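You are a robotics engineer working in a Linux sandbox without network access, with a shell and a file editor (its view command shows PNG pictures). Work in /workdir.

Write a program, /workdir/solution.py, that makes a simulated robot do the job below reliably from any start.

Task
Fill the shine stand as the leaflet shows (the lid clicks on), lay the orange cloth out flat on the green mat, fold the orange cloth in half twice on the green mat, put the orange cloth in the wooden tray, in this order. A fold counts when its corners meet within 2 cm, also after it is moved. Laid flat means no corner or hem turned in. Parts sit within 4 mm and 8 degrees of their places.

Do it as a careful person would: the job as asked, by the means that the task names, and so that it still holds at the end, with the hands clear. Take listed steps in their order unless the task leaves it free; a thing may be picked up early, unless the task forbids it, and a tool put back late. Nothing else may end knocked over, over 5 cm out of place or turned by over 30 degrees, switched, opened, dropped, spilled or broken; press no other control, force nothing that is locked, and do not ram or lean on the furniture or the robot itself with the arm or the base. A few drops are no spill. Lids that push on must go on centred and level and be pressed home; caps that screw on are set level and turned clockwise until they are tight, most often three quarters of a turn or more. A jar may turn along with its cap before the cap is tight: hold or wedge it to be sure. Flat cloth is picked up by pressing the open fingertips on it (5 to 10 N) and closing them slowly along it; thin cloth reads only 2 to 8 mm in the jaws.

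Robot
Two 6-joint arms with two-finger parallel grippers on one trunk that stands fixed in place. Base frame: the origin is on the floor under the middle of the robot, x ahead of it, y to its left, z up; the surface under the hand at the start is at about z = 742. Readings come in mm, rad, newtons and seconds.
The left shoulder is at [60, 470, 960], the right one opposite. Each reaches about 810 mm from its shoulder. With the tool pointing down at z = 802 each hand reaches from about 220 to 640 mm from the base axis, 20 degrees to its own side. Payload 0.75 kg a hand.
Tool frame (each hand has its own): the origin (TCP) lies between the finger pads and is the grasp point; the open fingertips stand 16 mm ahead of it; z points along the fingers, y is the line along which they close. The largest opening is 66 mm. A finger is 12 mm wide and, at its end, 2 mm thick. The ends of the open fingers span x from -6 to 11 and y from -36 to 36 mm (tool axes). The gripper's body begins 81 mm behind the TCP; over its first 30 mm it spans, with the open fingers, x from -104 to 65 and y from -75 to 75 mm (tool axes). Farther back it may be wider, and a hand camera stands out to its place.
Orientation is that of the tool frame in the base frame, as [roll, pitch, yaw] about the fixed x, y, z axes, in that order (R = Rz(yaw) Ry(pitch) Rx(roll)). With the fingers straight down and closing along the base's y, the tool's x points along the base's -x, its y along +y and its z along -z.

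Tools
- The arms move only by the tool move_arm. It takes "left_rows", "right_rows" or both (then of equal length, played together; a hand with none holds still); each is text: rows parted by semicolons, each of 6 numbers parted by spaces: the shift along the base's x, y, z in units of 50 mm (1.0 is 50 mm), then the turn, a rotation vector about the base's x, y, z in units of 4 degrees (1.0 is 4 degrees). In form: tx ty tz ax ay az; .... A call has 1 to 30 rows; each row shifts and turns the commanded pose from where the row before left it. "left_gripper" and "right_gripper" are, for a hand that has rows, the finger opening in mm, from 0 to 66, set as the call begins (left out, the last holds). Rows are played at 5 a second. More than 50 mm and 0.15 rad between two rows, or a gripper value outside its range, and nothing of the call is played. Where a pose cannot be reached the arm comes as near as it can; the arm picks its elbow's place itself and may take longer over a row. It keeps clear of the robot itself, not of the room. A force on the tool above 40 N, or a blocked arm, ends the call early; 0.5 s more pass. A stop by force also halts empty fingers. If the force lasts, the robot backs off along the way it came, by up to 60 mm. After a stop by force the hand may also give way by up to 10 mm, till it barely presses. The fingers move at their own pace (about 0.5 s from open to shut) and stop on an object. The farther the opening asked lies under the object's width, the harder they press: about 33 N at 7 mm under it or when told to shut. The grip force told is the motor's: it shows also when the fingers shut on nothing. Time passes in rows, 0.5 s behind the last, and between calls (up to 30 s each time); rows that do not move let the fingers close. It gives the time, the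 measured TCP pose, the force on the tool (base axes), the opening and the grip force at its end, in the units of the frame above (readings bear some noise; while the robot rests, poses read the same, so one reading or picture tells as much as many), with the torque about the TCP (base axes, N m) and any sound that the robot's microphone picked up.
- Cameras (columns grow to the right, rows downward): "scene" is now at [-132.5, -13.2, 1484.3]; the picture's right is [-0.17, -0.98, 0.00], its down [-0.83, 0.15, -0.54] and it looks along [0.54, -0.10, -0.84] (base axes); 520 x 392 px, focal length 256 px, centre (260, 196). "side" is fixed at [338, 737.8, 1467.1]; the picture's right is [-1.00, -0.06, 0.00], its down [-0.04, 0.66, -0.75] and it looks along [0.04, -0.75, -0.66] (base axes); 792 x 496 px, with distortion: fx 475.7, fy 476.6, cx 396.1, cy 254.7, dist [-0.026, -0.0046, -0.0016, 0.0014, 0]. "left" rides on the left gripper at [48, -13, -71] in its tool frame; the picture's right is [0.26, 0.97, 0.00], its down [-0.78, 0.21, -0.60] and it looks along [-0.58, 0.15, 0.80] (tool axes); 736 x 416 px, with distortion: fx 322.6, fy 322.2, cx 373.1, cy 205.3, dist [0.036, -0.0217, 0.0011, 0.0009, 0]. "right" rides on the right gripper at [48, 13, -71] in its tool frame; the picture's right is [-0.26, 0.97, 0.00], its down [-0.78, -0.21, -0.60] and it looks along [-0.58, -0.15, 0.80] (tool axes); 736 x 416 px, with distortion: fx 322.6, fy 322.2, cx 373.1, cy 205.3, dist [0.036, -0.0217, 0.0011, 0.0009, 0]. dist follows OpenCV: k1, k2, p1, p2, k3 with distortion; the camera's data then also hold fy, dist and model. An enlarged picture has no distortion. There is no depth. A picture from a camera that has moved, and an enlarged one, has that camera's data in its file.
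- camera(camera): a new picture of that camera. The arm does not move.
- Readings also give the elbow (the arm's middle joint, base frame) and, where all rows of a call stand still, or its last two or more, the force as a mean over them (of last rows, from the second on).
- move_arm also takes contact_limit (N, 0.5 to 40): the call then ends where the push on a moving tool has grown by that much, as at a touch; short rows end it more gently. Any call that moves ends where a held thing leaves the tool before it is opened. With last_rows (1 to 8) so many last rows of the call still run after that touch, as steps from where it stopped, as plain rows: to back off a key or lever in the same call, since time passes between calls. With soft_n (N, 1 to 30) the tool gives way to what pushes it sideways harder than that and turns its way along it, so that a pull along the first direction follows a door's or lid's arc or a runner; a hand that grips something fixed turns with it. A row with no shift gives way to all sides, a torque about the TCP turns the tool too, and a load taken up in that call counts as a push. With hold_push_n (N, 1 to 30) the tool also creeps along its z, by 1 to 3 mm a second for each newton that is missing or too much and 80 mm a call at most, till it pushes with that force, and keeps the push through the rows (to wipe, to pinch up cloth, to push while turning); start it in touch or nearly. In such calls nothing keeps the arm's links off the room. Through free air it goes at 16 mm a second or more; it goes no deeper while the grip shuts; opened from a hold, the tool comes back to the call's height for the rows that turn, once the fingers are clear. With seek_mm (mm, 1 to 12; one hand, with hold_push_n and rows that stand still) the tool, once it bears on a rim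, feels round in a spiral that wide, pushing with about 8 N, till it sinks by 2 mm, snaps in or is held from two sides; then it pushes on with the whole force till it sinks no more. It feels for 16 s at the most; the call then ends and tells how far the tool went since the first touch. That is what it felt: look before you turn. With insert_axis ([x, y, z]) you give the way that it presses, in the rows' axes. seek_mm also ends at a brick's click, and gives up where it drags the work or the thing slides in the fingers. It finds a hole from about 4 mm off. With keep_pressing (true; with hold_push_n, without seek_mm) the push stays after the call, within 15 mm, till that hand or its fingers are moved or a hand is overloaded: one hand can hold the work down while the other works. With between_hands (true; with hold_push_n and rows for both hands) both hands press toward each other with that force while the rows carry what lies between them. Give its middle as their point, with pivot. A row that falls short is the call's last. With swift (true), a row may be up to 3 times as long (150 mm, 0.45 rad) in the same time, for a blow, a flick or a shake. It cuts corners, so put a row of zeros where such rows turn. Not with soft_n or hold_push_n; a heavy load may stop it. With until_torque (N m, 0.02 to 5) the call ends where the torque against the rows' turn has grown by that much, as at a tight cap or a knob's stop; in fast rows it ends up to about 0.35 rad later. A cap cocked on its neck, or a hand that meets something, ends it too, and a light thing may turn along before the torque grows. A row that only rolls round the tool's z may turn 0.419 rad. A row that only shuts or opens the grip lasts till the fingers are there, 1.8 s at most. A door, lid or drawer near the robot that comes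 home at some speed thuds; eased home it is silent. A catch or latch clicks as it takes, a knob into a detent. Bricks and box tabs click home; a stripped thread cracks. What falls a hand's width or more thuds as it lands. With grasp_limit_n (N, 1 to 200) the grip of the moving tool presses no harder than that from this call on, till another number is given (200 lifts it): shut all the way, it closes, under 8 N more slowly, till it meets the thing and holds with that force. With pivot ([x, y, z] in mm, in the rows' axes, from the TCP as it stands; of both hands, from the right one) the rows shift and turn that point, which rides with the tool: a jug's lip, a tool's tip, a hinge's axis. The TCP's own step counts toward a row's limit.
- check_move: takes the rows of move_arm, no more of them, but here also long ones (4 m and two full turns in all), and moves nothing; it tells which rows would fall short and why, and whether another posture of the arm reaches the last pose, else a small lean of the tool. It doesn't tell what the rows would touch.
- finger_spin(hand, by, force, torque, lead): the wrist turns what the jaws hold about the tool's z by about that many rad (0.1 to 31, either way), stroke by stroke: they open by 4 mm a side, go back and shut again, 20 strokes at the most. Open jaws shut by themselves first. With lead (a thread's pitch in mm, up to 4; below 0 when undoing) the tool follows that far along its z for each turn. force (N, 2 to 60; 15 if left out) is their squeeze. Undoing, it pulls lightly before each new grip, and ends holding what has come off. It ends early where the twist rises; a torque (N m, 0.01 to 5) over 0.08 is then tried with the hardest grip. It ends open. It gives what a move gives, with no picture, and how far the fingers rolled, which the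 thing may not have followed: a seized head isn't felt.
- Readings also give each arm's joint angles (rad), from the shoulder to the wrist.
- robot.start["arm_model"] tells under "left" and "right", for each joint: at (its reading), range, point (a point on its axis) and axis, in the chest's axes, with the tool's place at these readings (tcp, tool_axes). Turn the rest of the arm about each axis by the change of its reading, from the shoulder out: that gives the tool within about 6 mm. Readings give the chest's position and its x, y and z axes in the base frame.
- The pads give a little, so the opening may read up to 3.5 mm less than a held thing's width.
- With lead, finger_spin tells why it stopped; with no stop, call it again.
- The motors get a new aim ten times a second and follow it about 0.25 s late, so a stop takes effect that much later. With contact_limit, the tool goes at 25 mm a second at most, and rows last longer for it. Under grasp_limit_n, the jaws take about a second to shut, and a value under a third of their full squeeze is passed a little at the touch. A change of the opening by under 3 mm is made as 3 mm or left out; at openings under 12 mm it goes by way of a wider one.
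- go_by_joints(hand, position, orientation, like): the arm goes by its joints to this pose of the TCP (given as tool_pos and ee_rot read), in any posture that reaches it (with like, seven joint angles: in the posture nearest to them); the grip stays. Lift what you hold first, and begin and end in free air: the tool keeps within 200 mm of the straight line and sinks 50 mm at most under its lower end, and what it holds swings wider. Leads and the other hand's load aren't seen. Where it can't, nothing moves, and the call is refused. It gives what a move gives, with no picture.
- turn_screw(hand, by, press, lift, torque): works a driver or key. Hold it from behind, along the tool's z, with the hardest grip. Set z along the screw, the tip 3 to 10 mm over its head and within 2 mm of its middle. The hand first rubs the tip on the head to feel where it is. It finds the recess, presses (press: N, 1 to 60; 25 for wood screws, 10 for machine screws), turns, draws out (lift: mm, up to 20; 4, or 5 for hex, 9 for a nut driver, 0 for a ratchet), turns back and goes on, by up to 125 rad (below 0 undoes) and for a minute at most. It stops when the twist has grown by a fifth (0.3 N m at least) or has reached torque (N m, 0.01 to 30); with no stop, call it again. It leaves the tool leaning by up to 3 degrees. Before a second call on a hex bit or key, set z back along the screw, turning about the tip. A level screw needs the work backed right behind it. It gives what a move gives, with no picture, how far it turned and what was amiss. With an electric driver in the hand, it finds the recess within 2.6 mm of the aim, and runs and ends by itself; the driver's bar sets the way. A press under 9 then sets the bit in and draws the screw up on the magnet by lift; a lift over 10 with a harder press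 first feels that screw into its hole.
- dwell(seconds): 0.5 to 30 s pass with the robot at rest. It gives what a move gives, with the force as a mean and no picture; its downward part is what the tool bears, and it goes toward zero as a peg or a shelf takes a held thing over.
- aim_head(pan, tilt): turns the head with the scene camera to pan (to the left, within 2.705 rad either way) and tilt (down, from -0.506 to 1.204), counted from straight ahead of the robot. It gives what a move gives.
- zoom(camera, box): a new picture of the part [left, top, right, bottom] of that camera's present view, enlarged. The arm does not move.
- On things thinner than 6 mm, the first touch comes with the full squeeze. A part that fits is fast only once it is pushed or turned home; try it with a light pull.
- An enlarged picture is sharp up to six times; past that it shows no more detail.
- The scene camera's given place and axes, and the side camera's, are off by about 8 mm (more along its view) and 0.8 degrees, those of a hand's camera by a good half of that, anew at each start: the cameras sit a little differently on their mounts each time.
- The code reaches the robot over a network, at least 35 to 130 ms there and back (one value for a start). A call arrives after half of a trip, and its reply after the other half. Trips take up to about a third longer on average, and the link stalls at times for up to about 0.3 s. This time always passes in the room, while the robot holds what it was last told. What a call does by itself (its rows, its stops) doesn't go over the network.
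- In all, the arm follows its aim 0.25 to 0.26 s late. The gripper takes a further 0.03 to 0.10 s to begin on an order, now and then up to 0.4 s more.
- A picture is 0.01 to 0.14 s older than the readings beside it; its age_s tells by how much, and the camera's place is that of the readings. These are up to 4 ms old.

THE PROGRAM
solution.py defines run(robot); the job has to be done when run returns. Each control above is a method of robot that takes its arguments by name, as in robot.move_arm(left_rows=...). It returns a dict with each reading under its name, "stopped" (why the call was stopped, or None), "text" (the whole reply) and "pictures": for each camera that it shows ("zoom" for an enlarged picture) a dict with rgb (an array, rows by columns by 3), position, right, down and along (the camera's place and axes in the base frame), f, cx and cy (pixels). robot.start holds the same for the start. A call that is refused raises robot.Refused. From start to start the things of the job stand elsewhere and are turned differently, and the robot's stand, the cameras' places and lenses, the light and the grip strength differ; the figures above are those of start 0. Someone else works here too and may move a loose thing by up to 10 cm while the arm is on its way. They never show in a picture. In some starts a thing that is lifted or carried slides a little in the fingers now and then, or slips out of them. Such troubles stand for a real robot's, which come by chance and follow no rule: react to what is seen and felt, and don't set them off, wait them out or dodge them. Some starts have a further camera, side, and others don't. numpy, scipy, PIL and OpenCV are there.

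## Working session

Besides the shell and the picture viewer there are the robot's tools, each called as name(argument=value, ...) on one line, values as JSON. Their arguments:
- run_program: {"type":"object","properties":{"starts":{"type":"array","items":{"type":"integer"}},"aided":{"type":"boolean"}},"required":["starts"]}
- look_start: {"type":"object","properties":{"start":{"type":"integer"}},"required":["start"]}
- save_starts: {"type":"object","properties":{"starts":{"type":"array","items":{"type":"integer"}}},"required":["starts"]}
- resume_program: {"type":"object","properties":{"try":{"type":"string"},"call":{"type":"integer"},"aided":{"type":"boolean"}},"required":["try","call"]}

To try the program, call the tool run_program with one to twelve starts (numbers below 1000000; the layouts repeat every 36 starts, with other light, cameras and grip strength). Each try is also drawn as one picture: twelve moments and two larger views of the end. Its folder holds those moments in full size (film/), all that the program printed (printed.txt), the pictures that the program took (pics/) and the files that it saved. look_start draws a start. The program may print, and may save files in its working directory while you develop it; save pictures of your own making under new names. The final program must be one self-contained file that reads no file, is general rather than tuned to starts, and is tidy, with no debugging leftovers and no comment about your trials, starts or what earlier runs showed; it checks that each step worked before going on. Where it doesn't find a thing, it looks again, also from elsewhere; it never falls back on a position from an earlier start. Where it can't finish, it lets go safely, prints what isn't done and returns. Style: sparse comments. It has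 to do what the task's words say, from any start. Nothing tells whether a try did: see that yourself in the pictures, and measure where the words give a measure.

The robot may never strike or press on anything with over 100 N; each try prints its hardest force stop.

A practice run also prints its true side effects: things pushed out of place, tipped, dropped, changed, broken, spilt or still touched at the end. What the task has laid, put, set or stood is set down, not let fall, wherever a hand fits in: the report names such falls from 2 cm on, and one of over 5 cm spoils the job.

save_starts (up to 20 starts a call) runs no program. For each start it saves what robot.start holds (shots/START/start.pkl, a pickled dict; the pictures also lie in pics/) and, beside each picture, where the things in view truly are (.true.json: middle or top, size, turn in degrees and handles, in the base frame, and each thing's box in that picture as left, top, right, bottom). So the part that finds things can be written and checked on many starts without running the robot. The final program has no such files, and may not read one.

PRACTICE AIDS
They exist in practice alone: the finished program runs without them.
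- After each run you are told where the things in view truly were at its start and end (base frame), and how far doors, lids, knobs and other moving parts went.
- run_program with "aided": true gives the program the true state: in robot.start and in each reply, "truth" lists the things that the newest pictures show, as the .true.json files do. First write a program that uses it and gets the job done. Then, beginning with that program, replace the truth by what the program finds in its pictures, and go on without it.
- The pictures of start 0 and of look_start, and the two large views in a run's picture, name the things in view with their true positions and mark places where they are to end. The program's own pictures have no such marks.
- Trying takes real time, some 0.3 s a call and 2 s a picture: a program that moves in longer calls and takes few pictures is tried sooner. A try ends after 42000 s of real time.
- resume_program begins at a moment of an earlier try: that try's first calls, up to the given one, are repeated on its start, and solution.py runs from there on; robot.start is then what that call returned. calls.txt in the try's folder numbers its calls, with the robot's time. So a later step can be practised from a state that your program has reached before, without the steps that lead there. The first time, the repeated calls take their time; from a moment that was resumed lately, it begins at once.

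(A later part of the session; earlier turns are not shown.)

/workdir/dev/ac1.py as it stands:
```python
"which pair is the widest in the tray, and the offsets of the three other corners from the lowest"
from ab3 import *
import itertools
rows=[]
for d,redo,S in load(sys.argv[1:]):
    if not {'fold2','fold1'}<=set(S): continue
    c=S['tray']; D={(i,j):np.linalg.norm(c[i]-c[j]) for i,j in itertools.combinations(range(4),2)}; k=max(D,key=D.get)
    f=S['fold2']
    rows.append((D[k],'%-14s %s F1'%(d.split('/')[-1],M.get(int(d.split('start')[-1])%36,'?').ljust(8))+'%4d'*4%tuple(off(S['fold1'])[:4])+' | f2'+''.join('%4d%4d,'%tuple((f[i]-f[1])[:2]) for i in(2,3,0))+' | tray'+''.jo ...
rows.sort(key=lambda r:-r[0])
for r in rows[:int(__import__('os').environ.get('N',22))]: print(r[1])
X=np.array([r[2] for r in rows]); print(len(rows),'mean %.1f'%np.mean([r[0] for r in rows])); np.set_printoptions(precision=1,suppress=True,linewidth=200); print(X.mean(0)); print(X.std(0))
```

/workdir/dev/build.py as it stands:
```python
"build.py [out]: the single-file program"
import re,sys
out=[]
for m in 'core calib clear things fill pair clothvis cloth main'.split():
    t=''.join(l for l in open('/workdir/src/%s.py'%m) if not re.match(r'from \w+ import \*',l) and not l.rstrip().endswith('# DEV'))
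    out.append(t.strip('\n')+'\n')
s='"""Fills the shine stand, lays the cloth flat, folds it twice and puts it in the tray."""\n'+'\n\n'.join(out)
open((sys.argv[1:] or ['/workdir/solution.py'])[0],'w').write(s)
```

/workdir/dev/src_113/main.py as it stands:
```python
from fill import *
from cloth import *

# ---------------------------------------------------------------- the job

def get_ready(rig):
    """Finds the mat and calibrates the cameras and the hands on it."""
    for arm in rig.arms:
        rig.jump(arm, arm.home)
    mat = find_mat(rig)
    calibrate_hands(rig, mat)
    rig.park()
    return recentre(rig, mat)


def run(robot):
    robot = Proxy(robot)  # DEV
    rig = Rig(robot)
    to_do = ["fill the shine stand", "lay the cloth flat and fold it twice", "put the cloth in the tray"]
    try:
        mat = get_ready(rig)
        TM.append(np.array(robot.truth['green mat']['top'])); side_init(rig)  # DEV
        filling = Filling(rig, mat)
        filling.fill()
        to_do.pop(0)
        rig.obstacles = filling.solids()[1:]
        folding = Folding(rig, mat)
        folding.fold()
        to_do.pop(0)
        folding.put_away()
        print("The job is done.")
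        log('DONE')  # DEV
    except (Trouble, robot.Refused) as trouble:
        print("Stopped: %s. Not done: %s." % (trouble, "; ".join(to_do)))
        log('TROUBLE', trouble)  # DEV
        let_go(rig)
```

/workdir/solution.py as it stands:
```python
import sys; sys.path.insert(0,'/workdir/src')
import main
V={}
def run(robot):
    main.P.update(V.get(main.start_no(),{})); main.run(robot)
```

run_program(starts=[900,901,902,903,904,905,906,907,908,909,910,911], aided=true)

```text
start 900: the program ran to its end; ended at 477 s after 320 calls; force stops 0; side effects: none; picture: runs/118_start900/film.png
truly, at the start (base frame, mm): small wax tin middle [300.0, 303.0, 754.0], turned -103.0 degrees; white lotion bottle middle [324.0, 372.0, 775.0], turned -62.0 degrees; red shine brush middle [318.0, 179.0, 755.0], turned 57.0 degrees; dauber middle [405.0, 330.0, 797.0], turned -90.0 degrees; blue tin lid middle [480.0, 353.0, 745.0], turned -23.0 degrees; orange cloth middle [514.0, -100.0, 753.0], its own corners [[633.0, -42.0, 745.0], [636.0, -200.0, 743.0], [414.0, -211.0, 743.0], [396.0, 55.0, 743.0]], 52% lying open; green mat top [495.0, -100.0, 742.0], turned -90.0 degrees; wooden tray top [465.0, -450.0, 745.0], turned -90.0 degrees; steel shank middle [355.0, 450.0, 762.0], turned 0.0 degrees; wooden tray middle [465.0, -450.0, 753.0], turned -90.0 degrees; cork filler middle [460.0, 450.0, 762.0], turned 0.0 degrees
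truly, at the end (base frame, mm): small wax tin middle [495.0, 275.0, 762.0], turned -42.0 degrees; white lotion bottle middle [495.0, 180.0, 783.0], turned -76.0 degrees; red shine brush middle [555.0, 251.0, 763.0], turned 90.0 degrees; dauber middle [557.0, 159.0, 801.0], turned -109.0 degrees; blue tin lid middle [495.0, 275.0, 774.0], turned -96.0 degrees; orange cloth middle [462.0, -446.0, 750.0], its own corners [[550.0, -371.0, 751.0], [546.0, -375.0, 746.0], [548.0, -376.0, 747.0], [539.0, -381.0, 750.0]], 26% lying open; green mat top [495.0, -100.0, 742.0], turned -90.0 degrees; wooden tray top [465.0, -450.0, 745.0], turned -90.0 degrees; steel shank middle [355.0, 450.0, 762.0], turned 0.0 degrees; pale heel lift middle [355.0, 541.0, 763.0], turned -90.0 degrees; cork filler middle [460.0, 450.0, 762.0], turned 0.0 degrees; dark heel lift middle [355.0, 636.0, 763.0], turned -90.0 degrees; dark heel lift middle [460.0, 541.0, 763.0], turned -90.0 degrees; wooden tray middle [465.0, -450.0, 753.0], turned -90.0 degrees; pale heel lift middle [460.0, 636.0, 763.0], turned -90.0 degrees; steel toe plate middle [566.0, 538.0, 761.0], turned -90.0 degrees
The job is done.

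start 901: the program ran to its end; ended at 475 s after 320 calls; force stops 0; side effects: none; picture: runs/118_start901/film.png
truly, at the start (base frame, mm): small wax tin middle [241.0, 160.0, 754.0], turned 138.0 degrees; white lotion bottle middle [260.0, 334.0, 775.0], turned 57.0 degrees; red shine brush middle [347.0, 162.0, 756.0], turned 129.0 degrees; dauber middle [355.0, 330.0, 797.0], turned -90.0 degrees; blue tin lid middle [252.0, 263.0, 745.0], turned 96.0 degrees; orange cloth middle [457.0, -58.0, 753.0], its own corners [[545.0, 43.0, 744.0], [608.0, -102.0, 743.0], [417.0, -199.0, 743.0], [280.0, 29.0, 743.0]], 52% lying open; green mat top [445.0, -100.0, 742.0], turned -90.0 degrees; wooden tray top [415.0, -450.0, 745.0], turned -90.0 degrees; cork filler middle [410.0, 450.0, 762.0], turned 0.0 degrees; steel shank middle [305.0, 450.0, 762.0], turned 0.0 degrees; wooden tray middle [415.0, -450.0, 753.0], turned -90.0 degrees; dark heel lift middle [410.0, 541.0, 763.0], turned -90.0 degrees; pale heel lift middle [305.0, 541.0, 763.0], turned -90.0 degrees; steel toe plate middle [516.0, 538.0, 761.0], turned -90.0 degrees
truly, at the end (base frame, mm): small wax tin middle [445.0, 275.0, 762.0], turned 124.0 degrees; white lotion bottle middle [445.0, 181.0, 783.0], turned 27.0 degrees; red shine brush middle [505.0, 249.0, 763.0], turned 90.0 degrees; dauber middle [505.0, 160.0, 801.0], turned -90.0 degrees; blue tin lid middle [445.0, 275.0, 774.0], turned 113.0 degrees; orange cloth middle [414.0, -445.0, 750.0], its own corners [[505.0, -371.0, 750.0], [499.0, -375.0, 746.0], [500.0, -377.0, 747.0], [497.0, -385.0, 751.0]], 26% lying open; green mat top [445.0, -100.0, 742.0], turned -90.0 degrees; wooden tray top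 [415.0, -450.0, 745.0], turned -90.0 degrees; steel shank middle [305.0, 450.0, 762.0], turned 0.0 degrees; pale heel lift middle [305.0, 541.0, 763.0], turned -90.0 degrees; cork filler middle [410.0, 450.0, 762.0], turned 0.0 degrees; dark heel lift middle [410.0, 541.0, 763.0], turned -90.0 degrees; wooden tray middle [415.0, -450.0, 753.0], turned -90.0 degrees; dark heel lift middle [305.0, 636.0, 763.0], turned -90.0 degrees; pale heel lift middle [410.0, 636.0, 763.0], turned -90.0 degrees; steel toe plate middle [516.0, 538.0, 761.0], turned -90.0 degrees
The job is done.

start 902: the program ran to its end; ended at 450 s after 317 calls; force stops 0; side effects: none; picture: runs/118_start902/film.png
truly, at the start (base frame, mm): small wax tin middle [346.0, 220.0, 754.0], turned -91.0 degrees; white lotion bottle middle [277.0, 337.0, 775.0], turned 16.0 degrees; red shine brush middle [412.0, 205.0, 755.0], turned -93.0 degrees; dauber middle [405.0, 330.0, 797.0], turned -90.0 degrees; blue tin lid middle [487.0, 374.0, 745.0], turned 3.0 degrees; orange cloth middle [465.0, -57.0, 753.0], its own corners [[538.0, 55.0, 744.0], [622.0, -76.0, 743.0], [438.0, -206.0, 743.0], [276.0, 5.0, 743.0]], 52% lying open; green mat top [495.0, -100.0, 742.0], turned -90.0 degrees; wooden tray top [465.0, -450.0, 745.0], turned -90.0 degrees
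truly, at the end (base frame, mm): small wax tin middle [495.0, 276.0, 762.0], turned -76.0 degrees; white lotion bottle middle [495.0, 181.0, 783.0], turned 15.0 degrees; red shine brush middle [556.0, 250.0, 763.0], turned -90.0 degrees; dauber middle [557.0, 159.0, 801.0], turned -107.0 degrees; blue tin lid middle [495.0, 276.0, 774.0], turned -73.0 degrees; orange cloth middle [463.0, -443.0, 750.0], its own corners [[555.0, -369.0, 751.0], [548.0, -376.0, 746.0], [552.0, -377.0, 747.0], [542.0, -373.0, 749.0]], 25% lying open; green mat top [495.0, -100.0, 742.0], turned -90.0 degrees; wooden tray top [465.0, -450.0, 745.0], turned -90.0 degrees; steel shank middle [355.0, 450.0, 762.0], turned 0.0 degrees; pale heel lift middle [355.0, 541.0, 763.0], turned -90.0 degrees; dark heel lift middle [355.0, 636.0, 763.0], turned -90.0 degrees; cork filler middle [460.0, 450.0, 762.0], turned 0.0 degrees; dark heel lift middle [460.0, 541.0, 763.0], turned -90.0 degrees; wooden tray middle [465.0, -450.0, 753.0], turned -90.0 degrees; pale heel lift middle [460.0, 636.0, 763.0], turned -90.0 degrees; steel toe plate middle [566.0, 538.0, 761.0], turned -90.0 degrees
The job is done.

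start 903: the program ran to its end; ended at 475 s after 328 calls; force stops 0; side effects: none; picture: runs/118_start903/film.png
truly, at the start (base frame, mm): small wax tin middle [305.0, 183.0, 754.0], turned 148.0 degrees; white lotion bottle middle [502.0, 366.0, 775.0], turned 154.0 degrees; red shine brush middle [406.0, 233.0, 755.0], turned -81.0 degrees; dauber middle [405.0, 330.0, 797.0], turned -90.0 degrees; blue tin lid middle [332.0, 305.0, 745.0], turned -2.0 degrees; orange cloth middle [461.0, -102.0, 753.0], its own corners [[550.0, -2.0, 744.0], [613.0, -147.0, 743.0], [410.0, -242.0, 743.0], [287.0, -8.0, 743.0]], 52% lying open; green mat top [495.0, -100.0, 742.0], turned -90.0 degrees; wooden tray top [465.0, -450.0, 745.0], turned -90.0 degrees; steel shank middle [355.0, 450.0, 762.0], turned 0.0 degrees; cork filler middle [460.0, 450.0, 762.0], turned 0.0 degrees
truly, at the end (base frame, mm): small wax tin middle [496.0, 275.0, 762.0], turned 179.0 degrees; white lotion bottle middle [496.0, 179.0, 783.0], turned 140.0 degrees; red shine brush middle [555.0, 251.0, 763.0], turned -90.0 degrees; dauber middle [556.0, 159.0, 801.0], turned -107.0 degrees; blue tin lid middle [496.0, 275.0, 774.0], turned -2.0 degrees; orange cloth middle [459.0, -444.0, 750.0], its own corners [[546.0, -370.0, 752.0], [541.0, -373.0, 746.0], [547.0, -376.0, 746.0], [536.0, -384.0, 751.0]], 26% lying open; green mat top [495.0, -100.0, 742.0], turned -90.0 degrees; wooden tray top [465.0, -450.0, 745.0], turned -90.0 degrees; steel shank middle [355.0, 450.0, 762.0], turned 0.0 degrees; pale heel lift middle [355.0, 541.0, 763.0], turned -90.0 degrees; cork filler middle [460.0, 450.0, 762.0], turned 0.0 degrees; dark heel lift middle [355.0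, 636.0, 763.0], turned -90.0 degrees; dark heel lift middle [460.0, 541.0, 763.0], turned -90.0 degrees; wooden tray middle [465.0, -450.0, 753.0], turned -90.0 degrees; pale heel lift middle [460.0, 636.0, 763.0], turned -90.0 degrees; steel toe plate middle [566.0, 538.0, 761.0], turned -90.0 degrees
The job is done.

start 904: the program ran to its end; ended at 500 s after 346 calls; force stops 0; side effects: none; picture: runs/118_start904/film.png
truly, at the start (base frame, mm): small wax tin middle [480.0, 358.0, 754.0], turned 55.0 degrees; white lotion bottle middle [297.0, 305.0, 775.0], turned -129.0 degrees; red shine brush middle [370.0, 193.0, 755.0], turned 87.0 degrees; dauber middle [405.0, 330.0, 797.0], turned -90.0 degrees; blue tin lid middle [298.0, 380.0, 745.0], turned 7.0 degrees; orange cloth middle [519.0, -73.0, 753.0], its own corners [[587.0, 41.0, 745.0], [676.0, -89.0, 743.0], [500.0, -219.0, 743.0], [331.0, -14.0, 743.0]], 52% lying open; green mat top [495.0, -100.0, 742.0], turned -90.0 degrees; wooden tray top [465.0, -450.0, 745.0], turned -90.0 degrees; steel shank middle [355.0, 450.0, 762.0], turned 0.0 degrees; cork filler middle [460.0, 450.0, 762.0], turned 0.0 degrees; pale heel lift middle [355.0, 541.0, 763.0], turned -90.0 degrees; dark heel lift middle [460.0, 541.0, 763.0], turned -90.0 degrees; wooden tray middle [465.0, -450.0, 753.0], turned -90.0 degrees
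truly, at the end (base frame, mm): small wax tin middle [495.0, 274.0, 762.0], turned 42.0 degrees; white lotion bottle middle [496.0, 180.0, 783.0], turned -128.0 degrees; red shine brush middle [556.0, 250.0, 763.0], turned 90.0 degrees; dauber middle [556.0, 159.0, 801.0], turned -105.0 degrees; blue tin lid middle [495.0, 274.0, 774.0], turned 52.0 degrees; orange cloth middle [461.0, -447.0, 750.0], its own corners [[553.0, -375.0, 750.0], [547.0, -380.0, 746.0], [550.0, -381.0, 747.0], [539.0, -380.0, 749.0]], 26% lying open; green mat top [495.0, -100.0, 742.0], turned -90.0 degrees; wooden tray top [465.0, -450.0, 745.0], turned -90.0 degrees; steel shank middle [355.0, 450.0, 762.0], turned 0.0 degrees; pale heel lift middle [355.0, 541.0, 763.0], turned -90.0 degrees; cork filler middle [460.0, 450.0, 762.0], turned 0.0 degrees; dark heel lift middle [355.0, 636.0, 763.0], turned -90.0 degrees; dark heel lift middle [460.0, 541.0, 763.0], turned -90.0 degrees; wooden tray middle [465.0, -450.0, 753.0], turned -90.0 degrees; pale heel lift middle [460.0, 636.0, 763.0], turned -90.0 degrees; steel toe plate middle [566.0, 538.0, 761.0], turned -90.0 degrees
The job is done.

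start 905: the program ran to its end; ended at 468 s after 326 calls; force stops 0; side effects: none; picture: runs/118_start905/film.png
truly, at the start (base frame, mm): small wax tin middle [346.0, 110.0, 754.0], turned 154.0 degrees; white lotion bottle middle [350.0, 237.0, 775.0], turned -147.0 degrees; red shine brush middle [446.0, 107.0, 756.0], turned 115.0 degrees; dauber middle [455.0, 280.0, 797.0], turned -90.0 degrees; blue tin lid middle [590.0, 302.0, 745.0], turned -35.0 degrees; orange cloth middle [527.0, -128.0, 753.0], its own corners [[588.0, -11.0, 744.0], [685.0, -136.0, 743.0], [512.0, -275.0, 743.0], [336.0, -83.0, 743.0]], 51% lying open; green mat top [545.0, -150.0, 742.0], turned -90.0 degrees; wooden tray top [515.0, -500.0, 745.0], turned -90.0 degrees; steel shank middle [405.0, 400.0, 762.0], turned 0.0 degrees; cork filler middle [510.0, 400.0, 762.0], turned 0.0 degrees; pale heel lift middle [405.0, 491.0, 763.0], turned -90.0 degrees; dark heel lift middle [510.0, 491.0, 763.0], turned -90.0 degrees; wooden tray middle [515.0, -500.0, 753.0], turned -90.0 degrees
truly, at the end (base frame, mm): small wax tin middle [546.0, 226.0, 762.0], turned 171.0 degrees; white lotion bottle middle [545.0, 131.0, 783.0], turned -131.0 degrees; red shine brush middle [606.0, 200.0, 763.0], turned 90.0 degrees; dauber middle [606.0, 109.0, 801.0], turned -90.0 degrees; blue tin lid middle [546.0, 226.0, 774.0], turned 10.0 degrees; orange cloth middle [513.0, -495.0, 750.0], its own corners [[604.0, -421.0, 750.0], [595.0, -427.0, 746.0], [600.0, -428.0, 747.0], [596.0, -427.0, 749.0]], 26% lying open; green mat top [545.0, -150.0, 742.0], turned -90.0 degrees; wooden tray top [515.0, -500.0, 745.0], turned -90.0 degrees; pale heel lift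 middle [405.0, 491.0, 763.0], turned -90.0 degrees; steel shank middle [405.0, 400.0, 762.0], turned 0.0 degrees; dark heel lift middle [405.0, 586.0, 763.0], turned -90.0 degrees; dark heel lift middle [510.0, 491.0, 763.0], turned -90.0 degrees; cork filler middle [510.0, 400.0, 762.0], turned 0.0 degrees; pale heel lift middle [510.0, 586.0, 763.0], turned -90.0 degrees; wooden tray middle [515.0, -500.0, 753.0], turned -90.0 degrees; steel toe plate middle [616.0, 488.0, 761.0], turned -90.0 degrees
The job is done.

start 906: the program ran to its end; ended at 463 s after 329 calls; force stops 0; side effects: none; picture: runs/118_start906/film.png
truly, at the start (base frame, mm): small wax tin middle [318.0, 138.0, 756.0], turned -92.0 degrees; white lotion bottle middle [314.0, 367.0, 775.0], turned -25.0 degrees; red shine brush middle [323.0, 255.0, 755.0], turned 140.0 degrees; dauber middle [405.0, 330.0, 797.0], turned -90.0 degrees; blue tin lid middle [543.0, 363.0, 745.0], turned -177.0 degrees; orange cloth middle [486.0, -140.0, 753.0], its own corners [[595.0, -63.0, 744.0], [622.0, -219.0, 743.0], [404.0, -266.0, 743.0], [335.0, -11.0, 743.0]], 52% lying open; green mat top [495.0, -100.0, 742.0], turned -90.0 degrees; wooden tray top [465.0, -450.0, 745.0], turned -90.0 degrees; steel shank middle [355.0, 450.0, 762.0], turned 0.0 degrees; cork filler middle [460.0, 450.0, 762.0], turned 0.0 degrees
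truly, at the end (base frame, mm): small wax tin middle [495.0, 276.0, 762.0], turned -77.0 degrees; white lotion bottle middle [496.0, 180.0, 783.0], turned -40.0 degrees; red shine brush middle [555.0, 251.0, 763.0], turned 90.0 degrees; dauber middle [556.0, 159.0, 801.0], turned -106.0 degrees; blue tin lid middle [495.0, 276.0, 774.0], turned -149.0 degrees; orange cloth middle [464.0, -445.0, 750.0], its own corners [[555.0, -373.0, 749.0], [546.0, -377.0, 746.0], [550.0, -379.0, 747.0], [548.0, -384.0, 749.0]], 25% lying open; green mat top [495.0, -100.0, 742.0], turned -90.0 degrees; wooden tray top [465.0, -450.0, 745.0], turned -90.0 degrees; steel shank middle [355.0, 450.0, 762.0], turned 0.0 degrees; pale heel lift middle [355.0, 541.0, 763.0], turned -90.0 degrees; cork filler middle [460.0, 450.0, 762.0], turned 0.0 degrees; dark heel lift middle [355.0, 636.0, 763.0], turned -90.0 degrees; dark heel lift middle [460.0, 541.0, 763.0], turned -90.0 degrees; wooden tray middle [465.0, -450.0, 753.0], turned -90.0 degrees; pale heel lift middle [460.0, 636.0, 763.0], turned -90.0 degrees; steel toe plate middle [566.0, 538.0, 761.0], turned -90.0 degrees
The job is done.

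start 907: the program ran to its end; ended at 520 s after 336 calls; force stops 0; side effects: none; picture: runs/118_start907/film.png
truly, at the start (base frame, mm): small wax tin middle [250.0, 124.0, 754.0], turned -81.0 degrees; white lotion bottle middle [274.0, 306.0, 775.0], turned 52.0 degrees; red shine brush middle [348.0, 124.0, 755.0], turned 99.0 degrees; dauber middle [355.0, 280.0, 797.0], turned -90.0 degrees; blue tin lid middle [246.0, 223.0, 745.0], turned 100.0 degrees; orange cloth middle [448.0, -110.0, 753.0], its own corners [[516.0, 4.0, 744.0], [603.0, -128.0, 743.0], [424.0, -259.0, 743.0], [261.0, -54.0, 743.0]], 51% lying open; green mat top [445.0, -150.0, 742.0], turned -90.0 degrees; wooden tray top [415.0, -500.0, 745.0], turned -90.0 degrees; steel shank middle [305.0, 400.0, 762.0], turned 0.0 degrees; cork filler middle [410.0, 400.0, 762.0], turned 0.0 degrees
truly, at the end (base frame, mm): small wax tin middle [445.0, 226.0, 762.0], turned -110.0 degrees; white lotion bottle middle [445.0, 131.0, 783.0], turned 37.0 degrees; red shine brush middle [506.0, 201.0, 763.0], turned 90.0 degrees; dauber middle [506.0, 109.0, 801.0], turned -109.0 degrees; blue tin lid middle [445.0, 226.0, 774.0], turned 130.0 degrees; orange cloth middle [412.0, -495.0, 750.0], its own corners [[505.0, -428.0, 752.0], [498.0, -428.0, 746.0], [503.0, -430.0, 746.0], [491.0, -430.0, 751.0]], 26% lying open; green mat top [445.0, -150.0, 742.0], turned -90.0 degrees; wooden tray top [415.0, -500.0, 745.0], turned -90.0 degrees; pale heel lift middle [305.0, 491.0, 763.0], turned -90.0 degrees; steel shank middle [305.0, 400.0, 762.0], turned 0.0 degrees; dark heel lift middle [410.0, 491.0, 763.0], turned -90.0 degrees; dark heel lift middle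 [305.0, 586.0, 763.0], turned -90.0 degrees; cork filler middle [410.0, 400.0, 762.0], turned 0.0 degrees; wooden tray middle [415.0, -500.0, 753.0], turned -90.0 degrees; pale heel lift middle [410.0, 586.0, 763.0], turned -90.0 degrees; steel toe plate middle [516.0, 488.0, 761.0], turned -90.0 degrees
The job is done.

start 908: the program ran to its end; ended at 496 s after 341 calls; force stops 0; side effects: none; picture: runs/118_start908/film.png
truly, at the start (base frame, mm): small wax tin middle [295.0, 96.0, 754.0], turned 152.0 degrees; white lotion bottle middle [288.0, 283.0, 775.0], turned -95.0 degrees; red shine brush middle [386.0, 135.0, 755.0], turned 112.0 degrees; dauber middle [405.0, 230.0, 797.0], turned -90.0 degrees; blue tin lid middle [295.0, 210.0, 745.0], turned -87.0 degrees; orange cloth middle [543.0, -167.0, 753.0], its own corners [[643.0, -81.0, 744.0], [688.0, -232.0, 743.0], [471.0, -297.0, 743.0], [381.0, -54.0, 743.0]], 52% lying open; green mat top [495.0, -200.0, 742.0], turned -90.0 degrees; wooden tray top [465.0, -550.0, 745.0], turned -90.0 degrees; steel shank middle [355.0, 350.0, 762.0], turned 0.0 degrees; cork filler middle [460.0, 350.0, 762.0], turned 0.0 degrees; wooden tray middle [465.0, -550.0, 753.0], turned -90.0 degrees; pale heel lift middle [355.0, 441.0, 763.0], turned -90.0 degrees; dark heel lift middle [460.0, 441.0, 763.0], turned -90.0 degrees
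truly, at the end (base frame, mm): small wax tin middle [495.0, 176.0, 762.0], turned -178.0 degrees; white lotion bottle middle [495.0, 81.0, 783.0], turned -125.0 degrees; red shine brush middle [555.0, 151.0, 763.0], turned 90.0 degrees; dauber middle [556.0, 60.0, 801.0], turned -107.0 degrees; blue tin lid middle [495.0, 176.0, 774.0], turned -177.0 degrees; orange cloth middle [457.0, -542.0, 751.0], its own corners [[545.0, -469.0, 756.0], [531.0, -470.0, 746.0], [544.0, -474.0, 746.0], [536.0, -472.0, 753.0]], 25% lying open; green mat top [495.0, -200.0, 742.0], turned -90.0 degrees; wooden tray top [465.0, -550.0, 745.0], turned -90.0 degrees; pale heel lift middle [355.0, 441.0, 763.0], turned -90.0 degrees; dark heel lift middle [355.0, 536.0, 763.0], turned -90.0 degrees; steel shank middle [355.0, 350.0, 762.0], turned 0.0 degrees; dark heel lift middle [460.0, 441.0, 763.0], turned -90.0 degrees; pale heel lift middle [460.0, 536.0, 763.0], turned -90.0 degrees; wooden tray middle [465.0, -550.0, 753.0], turned -90.0 degrees; cork filler middle [460.0, 350.0, 762.0], turned 0.0 degrees; steel toe plate middle [566.0, 438.0, 761.0], turned -90.0 degrees
The job is done.

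start 909: the program ran to its end; ended at 483 s after 343 calls; force stops 0; side effects: none; picture: runs/118_start909/film.png
truly, at the start (base frame, mm): small wax tin middle [344.0, 170.0, 754.0], turned -172.0 degrees; white lotion bottle middle [506.0, 380.0, 775.0], turned -176.0 degrees; red shine brush middle [409.0, 196.0, 755.0], turned -93.0 degrees; dauber middle [405.0, 330.0, 797.0], turned -90.0 degrees; blue tin lid middle [342.0, 270.0, 745.0], turned 82.0 degrees; orange cloth middle [488.0, -37.0, 753.0], its own corners [[560.0, 77.0, 744.0], [645.0, -59.0, 743.0], [465.0, -181.0, 743.0], [301.0, 25.0, 743.0]], 52% lying open; green mat top [495.0, -100.0, 742.0], turned -90.0 degrees; wooden tray top [465.0, -450.0, 745.0], turned -90.0 degrees; steel shank middle [355.0, 450.0, 762.0], turned 0.0 degrees; cork filler middle [460.0, 450.0, 762.0], turned 0.0 degrees; wooden tray middle [465.0, -450.0, 753.0], turned -90.0 degrees
truly, at the end (base frame, mm): small wax tin middle [495.0, 276.0, 762.0], turned -155.0 degrees; white lotion bottle middle [496.0, 180.0, 783.0], turned 170.0 degrees; red shine brush middle [555.0, 251.0, 763.0], turned -90.0 degrees; dauber middle [556.0, 159.0, 801.0], turned -108.0 degrees; blue tin lid middle [495.0, 276.0, 774.0], turned 66.0 degrees; orange cloth middle [457.0, -443.0, 750.0], its own corners [[549.0, -374.0, 756.0], [540.0, -377.0, 746.0], [549.0, -379.0, 746.0], [538.0, -380.0, 752.0]], 25% lying open; green mat top [495.0, -100.0, 742.0], turned -90.0 degrees; wooden tray top [465.0, -450.0, 745.0], turned -90.0 degrees; steel shank middle [355.0, 450.0, 762.0], turned 0.0 degrees; pale heel lift middle [355.0, 541.0, 763.0], turned -90.0 degrees; cork filler middle [460.0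, 450.0, 762.0], turned 0.0 degrees; dark heel lift middle [355.0, 636.0, 763.0], turned -90.0 degrees; dark heel lift middle [460.0, 541.0, 763.0], turned -90.0 degrees; wooden tray middle [465.0, -450.0, 753.0], turned -90.0 degrees; pale heel lift middle [460.0, 636.0, 763.0], turned -90.0 degrees; steel toe plate middle [566.0, 538.0, 761.0], turned -90.0 degrees
The job is done.

start 910: the program ran to its end; ended at 490 s after 335 calls; force stops 0; side effects: none; picture: runs/118_start910/film.png
truly, at the start (base frame, mm): small wax tin middle [313.0, 166.0, 754.0], turned 143.0 degrees; white lotion bottle middle [367.0, 383.0, 775.0], turned 167.0 degrees; red shine brush middle [405.0, 229.0, 755.0], turned -80.0 degrees; dauber middle [405.0, 330.0, 797.0], turned -90.0 degrees; blue tin lid middle [320.0, 289.0, 745.0], turned -137.0 degrees; orange cloth middle [512.0, -77.0, 753.0], its own corners [[587.0, 33.0, 743.0], [668.0, -104.0, 743.0], [482.0, -224.0, 743.0], [328.0, -10.0, 745.0]], 52% lying open; green mat top [495.0, -100.0, 742.0], turned -90.0 degrees; wooden tray top [465.0, -450.0, 745.0], turned -90.0 degrees; steel shank middle [355.0, 450.0, 762.0], turned 0.0 degrees; cork filler middle [460.0, 450.0, 762.0], turned 0.0 degrees; pale heel lift middle [355.0, 541.0, 763.0], turned -90.0 degrees; dark heel lift middle [460.0, 541.0, 763.0], turned -90.0 degrees
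truly, at the end (base frame, mm): small wax tin middle [495.0, 276.0, 762.0], turned 162.0 degrees; white lotion bottle middle [495.0, 180.0, 783.0], turned 167.0 degrees; red shine brush middle [555.0, 251.0, 763.0], turned -90.0 degrees; dauber middle [557.0, 158.0, 801.0], turned -106.0 degrees; blue tin lid middle [495.0, 276.0, 774.0], turned -153.0 degrees; orange cloth middle [462.0, -444.0, 750.0], its own corners [[555.0, -373.0, 750.0], [549.0, -377.0, 746.0], [551.0, -379.0, 747.0], [542.0, -377.0, 749.0]], 25% lying open; green mat top [495.0, -100.0, 742.0], turned -90.0 degrees; wooden tray top [465.0, -450.0, 745.0], turned -90.0 degrees; steel shank middle [355.0, 450.0, 762.0], turned 0.0 degrees; pale heel lift middle [355.0, 541.0, 763.0], turned -90.0 degrees; cork filler middle [460.0, 450.0, 762.0], turned 0.0 degrees; dark heel lift middle [355.0, 636.0, 763.0], turned -90.0 degrees; dark heel lift middle [460.0, 541.0, 763.0], turned -90.0 degrees; wooden tray middle [465.0, -450.0, 753.0], turned -90.0 degrees; pale heel lift middle [460.0, 636.0, 763.0], turned -90.0 degrees; steel toe plate middle [566.0, 538.0, 761.0], turned -90.0 degrees
The job is done.

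start 911: the program ran to its end; ended at 518 s after 334 calls; force stops 0; side effects: none; picture: runs/118_start911/film.png
truly, at the start (base frame, mm): small wax tin middle [325.0, 148.0, 754.0], turned -152.0 degrees; white lotion bottle middle [306.0, 364.0, 775.0], turned -131.0 degrees; red shine brush middle [414.0, 207.0, 755.0], turned -83.0 degrees; dauber middle [405.0, 330.0, 797.0], turned -90.0 degrees; blue tin lid middle [334.0, 255.0, 745.0], turned 135.0 degrees; orange cloth middle [540.0, -94.0, 752.0], its own corners [[645.0, -12.0, 744.0], [682.0, -166.0, 743.0], [461.0, -225.0, 743.0], [384.0, 28.0, 743.0]], 53% lying open; green mat top [495.0, -100.0, 742.0], turned -90.0 degrees; wooden tray top [465.0, -450.0, 745.0], turned -90.0 degrees; steel shank middle [355.0, 450.0, 762.0], turned 0.0 degrees; cork filler middle [460.0, 450.0, 762.0], turned 0.0 degrees; pale heel lift middle [355.0, 541.0, 763.0], turned -90.0 degrees; dark heel lift middle [460.0, 541.0, 763.0], turned -90.0 degrees
truly, at the end (base frame, mm): small wax tin middle [496.0, 276.0, 762.0], turned -139.0 degrees; white lotion bottle middle [495.0, 181.0, 783.0], turned -131.0 degrees; red shine brush middle [555.0, 250.0, 763.0], turned -90.0 degrees; dauber middle [554.0, 160.0, 801.0], turned -105.0 degrees; blue tin lid middle [496.0, 276.0, 774.0], turned -40.0 degrees; orange cloth middle [462.0, -441.0, 750.0], its own corners [[555.0, -371.0, 752.0], [548.0, -374.0, 746.0], [552.0, -376.0, 746.0], [542.0, -376.0, 750.0]], 25% lying open; green mat top [495.0, -100.0, 742.0], turned -90.0 degrees; wooden tray top [465.0, -450.0, 745.0], turned -90.0 degrees; steel shank middle [355.0, 450.0, 762.0], turned 0.0 degrees; pale heel lift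 middle [355.0, 541.0, 763.0], turned -90.0 degrees; cork filler middle [460.0, 450.0, 762.0], turned 0.0 degrees; dark heel lift middle [355.0, 636.0, 763.0], turned -90.0 degrees; dark heel lift middle [460.0, 541.0, 763.0], turned -90.0 degrees; wooden tray middle [465.0, -450.0, 753.0], turned -90.0 degrees; pale heel lift middle [460.0, 636.0, 763.0], turned -90.0 degrees; steel toe plate middle [566.0, 538.0, 761.0], turned -90.0 degrees
The job is done.
```

```bash
cd /workdir && cp dev/solution_113.py solution.py; export OMP_NUM_THREADS=1; grep -E "SAY|TROUBLE|fallen|righting|  way [0-9]+ -?[1-9]" runs/118_*/log.txt | cut -c1-160; cd dev; N=12 python3 ac1.py 118; cd ..; python3 dev/ad1.py 118; grep -h "RESULT flat" runs/118_*/log.txt | sort | awk '{print $3}' | uniq -c
```

```text
runs/118_start900/log.txt:  way 24 50
runs/118_start900/log.txt:  way 0 100
runs/118_start900/log.txt:  way 0 -50
runs/118_start901/log.txt:  way 0 50
runs/118_start901/log.txt:  way 0 50
runs/118_start901/log.txt:  way 0 -50
runs/118_start902/log.txt:  way 0 50
runs/118_start902/log.txt:  way 0 -50
runs/118_start903/log.txt:  way 24 100
runs/118_start903/log.txt:  way 0 -50
runs/118_start904/log.txt:  fallen 32 0.82 [506.  375.2 753.7] [0. 0. 1.] TRUE -0.6 0.2 0.3 t0
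runs/118_start904/log.txt:  way 32 100
runs/118_start904/log.txt:  way 0 -50
runs/118_start905/log.txt:  way 0 -50
runs/118_start906/log.txt:  way 24 50
runs/118_start906/log.txt:  way 8 50
runs/118_start906/log.txt:  way 0 -50
runs/118_start907/log.txt:  way 0 50
runs/118_start907/log.txt:  way 0 100
runs/118_start907/log.txt:  way 0 -50
runs/118_start908/log.txt:  way 0 100
runs/118_start908/log.txt:  way 0 50
runs/118_start908/log.txt:  way 0 -50
runs/118_start909/log.txt:  way 16 50
runs/118_start909/log.txt:  way 0 -50
runs/118_start910/log.txt:  fallen 32 0.86 [321.9 223.1 753.2] [ 0. -0.  1.] TRUE -0.3 -0.4 0.8 t0
runs/118_start910/log.txt:  way 0 100
runs/118_start910/log.txt:  way 40 100
runs/118_start910/log.txt:  way 0 -50
runs/118_start911/log.txt:  fallen 32 0.91 [340.1 326.2 745. ] [-0. -0.  1.] TRUE 0.3 0.4 -0.0 t0
runs/118_start911/log.txt:  way 0 50
runs/118_start911/log.txt:  way 0 -50
118_start903   495,-100 F1   5  -6   7   7 | f2   4  -7,   1   8,   8  -1, | tray  -3  -6  0, -11   5  5,   3  -5  6, 03 17 
118_start908   495,-200 F1   9  -7   5   5 | f2   2 -13,  -1  -3,   8  -1, | tray  -4 -13  0,  -2  -5  7,   1 -14 10, 01 17 
118_start901   445,-100 F1  10   6   7   8 | f2   9   0,  -3   5,  14   1, | tray  -2  -1  1, -10   2  5,   4  -6  4, 03 16 
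118_start900   495,-100 F1  13   8   7   2 | f2  12  -2,   1   8,  12   0, | tray  -1  -2  1,  -6   7  4,   4  -4  5, 03 15 
118_start904   495,-100 F1  10   6   8   5 | f2   9   0,   1   9,  14   2, | tray  -1  -3  1,   0   8  3,   5  -6  4, 03 15 
118_start907   445,-150 F1   9  -2   4   8 | f2   7  -6,   1   6,   4  -6, | tray  -2  -5  0,  -2   7  5,   0  -7  6, 03 14 
118_start911   495,-100 F1  10   0   3   9 | f2   7  -4,   1   7,   6  -4, | tray  -2  -4  0,  -2   6  4,   3  -7  6, 03 14 
118_start909   495,-100 F1   8  -5   4   5 | f2   3 -11,  -4  -1,   2  -8, | tray  -2  -9  0,  -3   2  6,   3  -9 10, 01 14 
118_start902   495,-100 F1   8   4   5   9 | f2   7  -5,   4   3,  11  -6, | tray  -1  -4  1,   3   6  3,   7  -7  5, 03 14 
118_start910   495,-100 F1   9   4   6   6 | f2   8  -3,   2   6,   7  -4, | tray  -2  -2  1,   0   7  3,   4  -6  4, 03 14 
118_start906   495,-100 F1  12   6   8   3 | f2  10  -3,  -4   1,  10  -2, | tray  -2  -4  1,  -7  -2  3,   4  -9  3, 03 13 
118_start905   545,-150 F1   9   0   7   6 | f2   6  -6,  -4  -3,   4  -8, | tray  -1  -5  1,   0  -1  3,   6  -9  4, 01 12 
12 mean 14.5
[ 9.3  1.2  5.9  6.1  7.  -5.  -0.4  3.8  8.3 -3.1 -1.9 -4.8  0.6 -3.3  3.5  4.2  3.7 -7.4  5.6]
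[1.9 5.  1.6 2.1 2.8 3.8 2.6 4.2 3.8 3.3 0.9 3.2 0.5 4.1 4.1 1.3 1.8 2.5 2.2]
118_start908   1 apex  -8   6, -3  -4, drift -13  -6 low  -3  10,  0  -1, truedrift  -9  -2 held 31 22 f2  -6   6,  3   8, end 17
118_start909   1 apex  -9   1, -3  -5, drift -22  -8 low  -5   8, -1   0, truedrift -19  -2 held 24 19 f2  -9   7, -3   0, end 14
118_start903   1 apex  -8  -1, -2  -5, drift -25  -6 low  -4   5,  1   0, truedrift -21   0 held 28 25 f2  -3  13,  4   4, end 17
118_start907   1 apex  -9  -2, -1  -5, drift -22  -6 low  -7   5, -1   0, truedrift -21   0 held 25 18 f2  -7  10, -4  -2, end 14
118_start905   1 apex -10  -3, -3  -5, drift -20  -6 low  -6   3,  1  -1, truedrift -16  -1 held 26 20 f2 -12  -1, -4  -6, end 12
118_start911   1 apex -10  -4, -2  -4, drift -26  -5 low  -8   1,  0   0, truedrift -24   0 held 24 20 f2  -8   8, -3  -3, end 14
118_start910   1 apex -10  -7, -2  -4, drift -20  -6 low  -9  -1,  0   1, truedrift -18   0 held 26 18 f2  -8   3, -3  -7, end 14
118_start902   1 apex -10  -6, -3  -4, drift -20  -5 low  -6  -1,  2   0, truedrift -15   0 held 26 20 f2  -4   1,  3  -8, end 14
118_start901   1 apex -12  -9, -3  -3, drift -19  -6 low  -9  -3,  1   1, truedrift -15  -1 held 27 27 f2 -14   1,  3  -3, end 16
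118_start900   1 apex -14 -10, -3  -4, drift -21  -7 low -12  -4,  0   0, truedrift -18  -2 held 26 20 f2 -13   3, -2  -5, end 15
118_start904   1 apex -12  -9, -3  -4, drift -18  -6 low  -9  -4,  0   0, truedrift -15  -1 held 28 27 f2  -9   4,  4  -3, end 15
118_start906   1 apex -15 -10, -3  -4, drift -27  -5 low -13  -5,  0  -2, truedrift -24  -1 held 23 15 f2 -13  -2,  1  -5, end 13
      3 0.98
     14 0.99
      7 1.0
```

```bash
cd /workdir && python3 dev/build.py solution.py && python3 dev/lint.py solution.py && cp solution.py dev/solution_119.py && rm -rf dev/src_119 && cp -r src dev/src_119 && grep -n "#" solution.py | cut -c1-150; head -24 solution.py; cat tmp/j.py
```

```text
undefined set() lines 2313
12:# ---------------------------------------------------------------- geometry (mm, rad)
136:# ---------------------------------------------------------------- pictures
255:# ---------------------------------------------------------------- arms
258:STIFFNESS = np.array([300e3, 300e3, 220e3, 100e3, 100e3, 30e3])  # N mm / rad
260:# Calibration: joint zeros, camera shift and turn on its mount, shift of the shoulder.
272:        # How far each joint's command has to lead it while it turns backward, and forward.
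284:        self.cocked = reply[self.side + "_joint angles"][5] < 0  # the wrist is bent back
535:# ---------------------------------------------------------------- calibration on the mat
538:# Outline of the fully open finger on the tool's +y side: tip, inner edge, outer edge.
728:    # Place from the mat's middle, turn and lean in degrees.
761:# ---------------------------------------------------------------- clearance
828:# ---------------------------------------------------------------- rigid things
830:# Weights on the logarithms of red, green and blue that tell a piece from what is round it.
951:        self.body = body or pieces  # the pieces that it is known by from any side
1043:# ---------------------------------------------------------------- filling the stand
1047:GRIP_TILTS = [0, 8, -8, 16, -16, 22, -22, 28, -28, 34, -34, 40, -40, 48, 56]  # degrees off the part's axis
1049:BRUSH_ROLLS = [15, 22, 29]  # degrees about its length from which the brush drops onto its bristles
1071:        self.pieces = kind.pieces  # those that it is known by where it is now
1192:        # The dauber's shaft is as pale as the table.
1367:            # It has been moved, unless it is found in the same place again.
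1399:            # It has slid down and hangs by its narrow top.
1518:# ---------------------------------------------------------------- two hands on one hem
1561:# ---------------------------------------------------------------- seeing the cloth
1740:    # The gripper's rim mirrors the cloth in a thin streak.
1745:    # The pull runs along x, so the corner cannot have gone far across that.
1759:# ---------------------------------------------------------------- handling the cloth
1761:BITE, INSET = 36.0, 16.0  # how much cloth a pinch takes up, and how far from a corner it is made
1762:HALF_FOLDED = np.array([148, 88, 0])  # half the sides of the cloth when it is folded once
1763:HOLDING, TWO_LAYERS = 0.8, 2.05  # least jaw readings with cloth between the fingers
1764:SCOOP = 42.0  # the least slope at which the hand clears the mat
1765:SKEW = 20.0  # degrees by which the left hand points past a fold, to keep its body off the stand
1766:END_INSET = 32.0  # how far from the cloth's end the left hand takes the first fold
1799:        self.loose = 0.0  # how much more than usual of the cloth hangs past the fingers
1869:        # Where the cloth lies for its second fold: within reach of both hands.
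1872:        self.round, self.leeway = 0, 0.0  # the leeway is for small flaws that outlast turning the cloth over
1873:        self.overhang = 0.0  # of the first fold's upper right corner, which hides the lower one
1906:        # Moving to and fro, the finger slides under the fold instead of pushing it along.
1967:        # The farther the mat is from the left shoulder, the more the cloth is turned and shifted toward that.
2005:        # The hanging hem is brushed along the mat, so that it cannot tuck under.
2043:        # Far from its shoulder, the left wrist would straighten out.
2138:            # The left wrist cannot roll as far as the right one.
2144:        # The right wrist can roll right over only once it is bent forward again.
2159:        # The lower half is drawn along a little.
2198:                # Turned over twice, the cloth has had each hem hanging free, and lies on the same face again.
2285:# ---------------------------------------------------------------- the job
"""Fills the shine stand, lays the cloth flat, folds it twice and puts it in the tray."""
import copy
from contextlib import suppress
from itertools import product

import cv2
import numpy as np
from scipy import ndimage
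from scipy.optimize import least_squares
from scipy.spatial.transform import Rotation

# ---------------------------------------------------------------- geometry (mm, rad)

UP = np.array([0.0, 0.0, 1.0])
TOOL_DOWN = np.diag([-1.0, 1.0, -1.0])
POSE_SCALE = np.array([1, 1, 1, 0.003, 0.003, 0.003])
MAT_Z = 742.0
TABLE_Z = MAT_Z - 2


def rot(vector):
    return cv2.Rodrigues(np.asarray(vector, float))[0]


import numpy as np
def judge(s,mat,tin,bottle,brush,dauber,lid,c):
    m=np.array([*mat,0.]); goals=[(0.5,375,762),(0.5,280,783),(60.5,350,763),(61,259,801),(0.5,375,774)]
    e=[np.linalg.norm(np.array(p)-m-g) for p,g in zip((tin,bottle,brush,dauber,lid),goals)]
    c=np.array(c,float); d=np.linalg.norm(c[:,None]-c[None],axis=-1).max()
    print(s,'parts %.1f'%max(e),'corners %.1f'%d,'OK' if max(e)<4 and d<=20 else 'FAIL')
```

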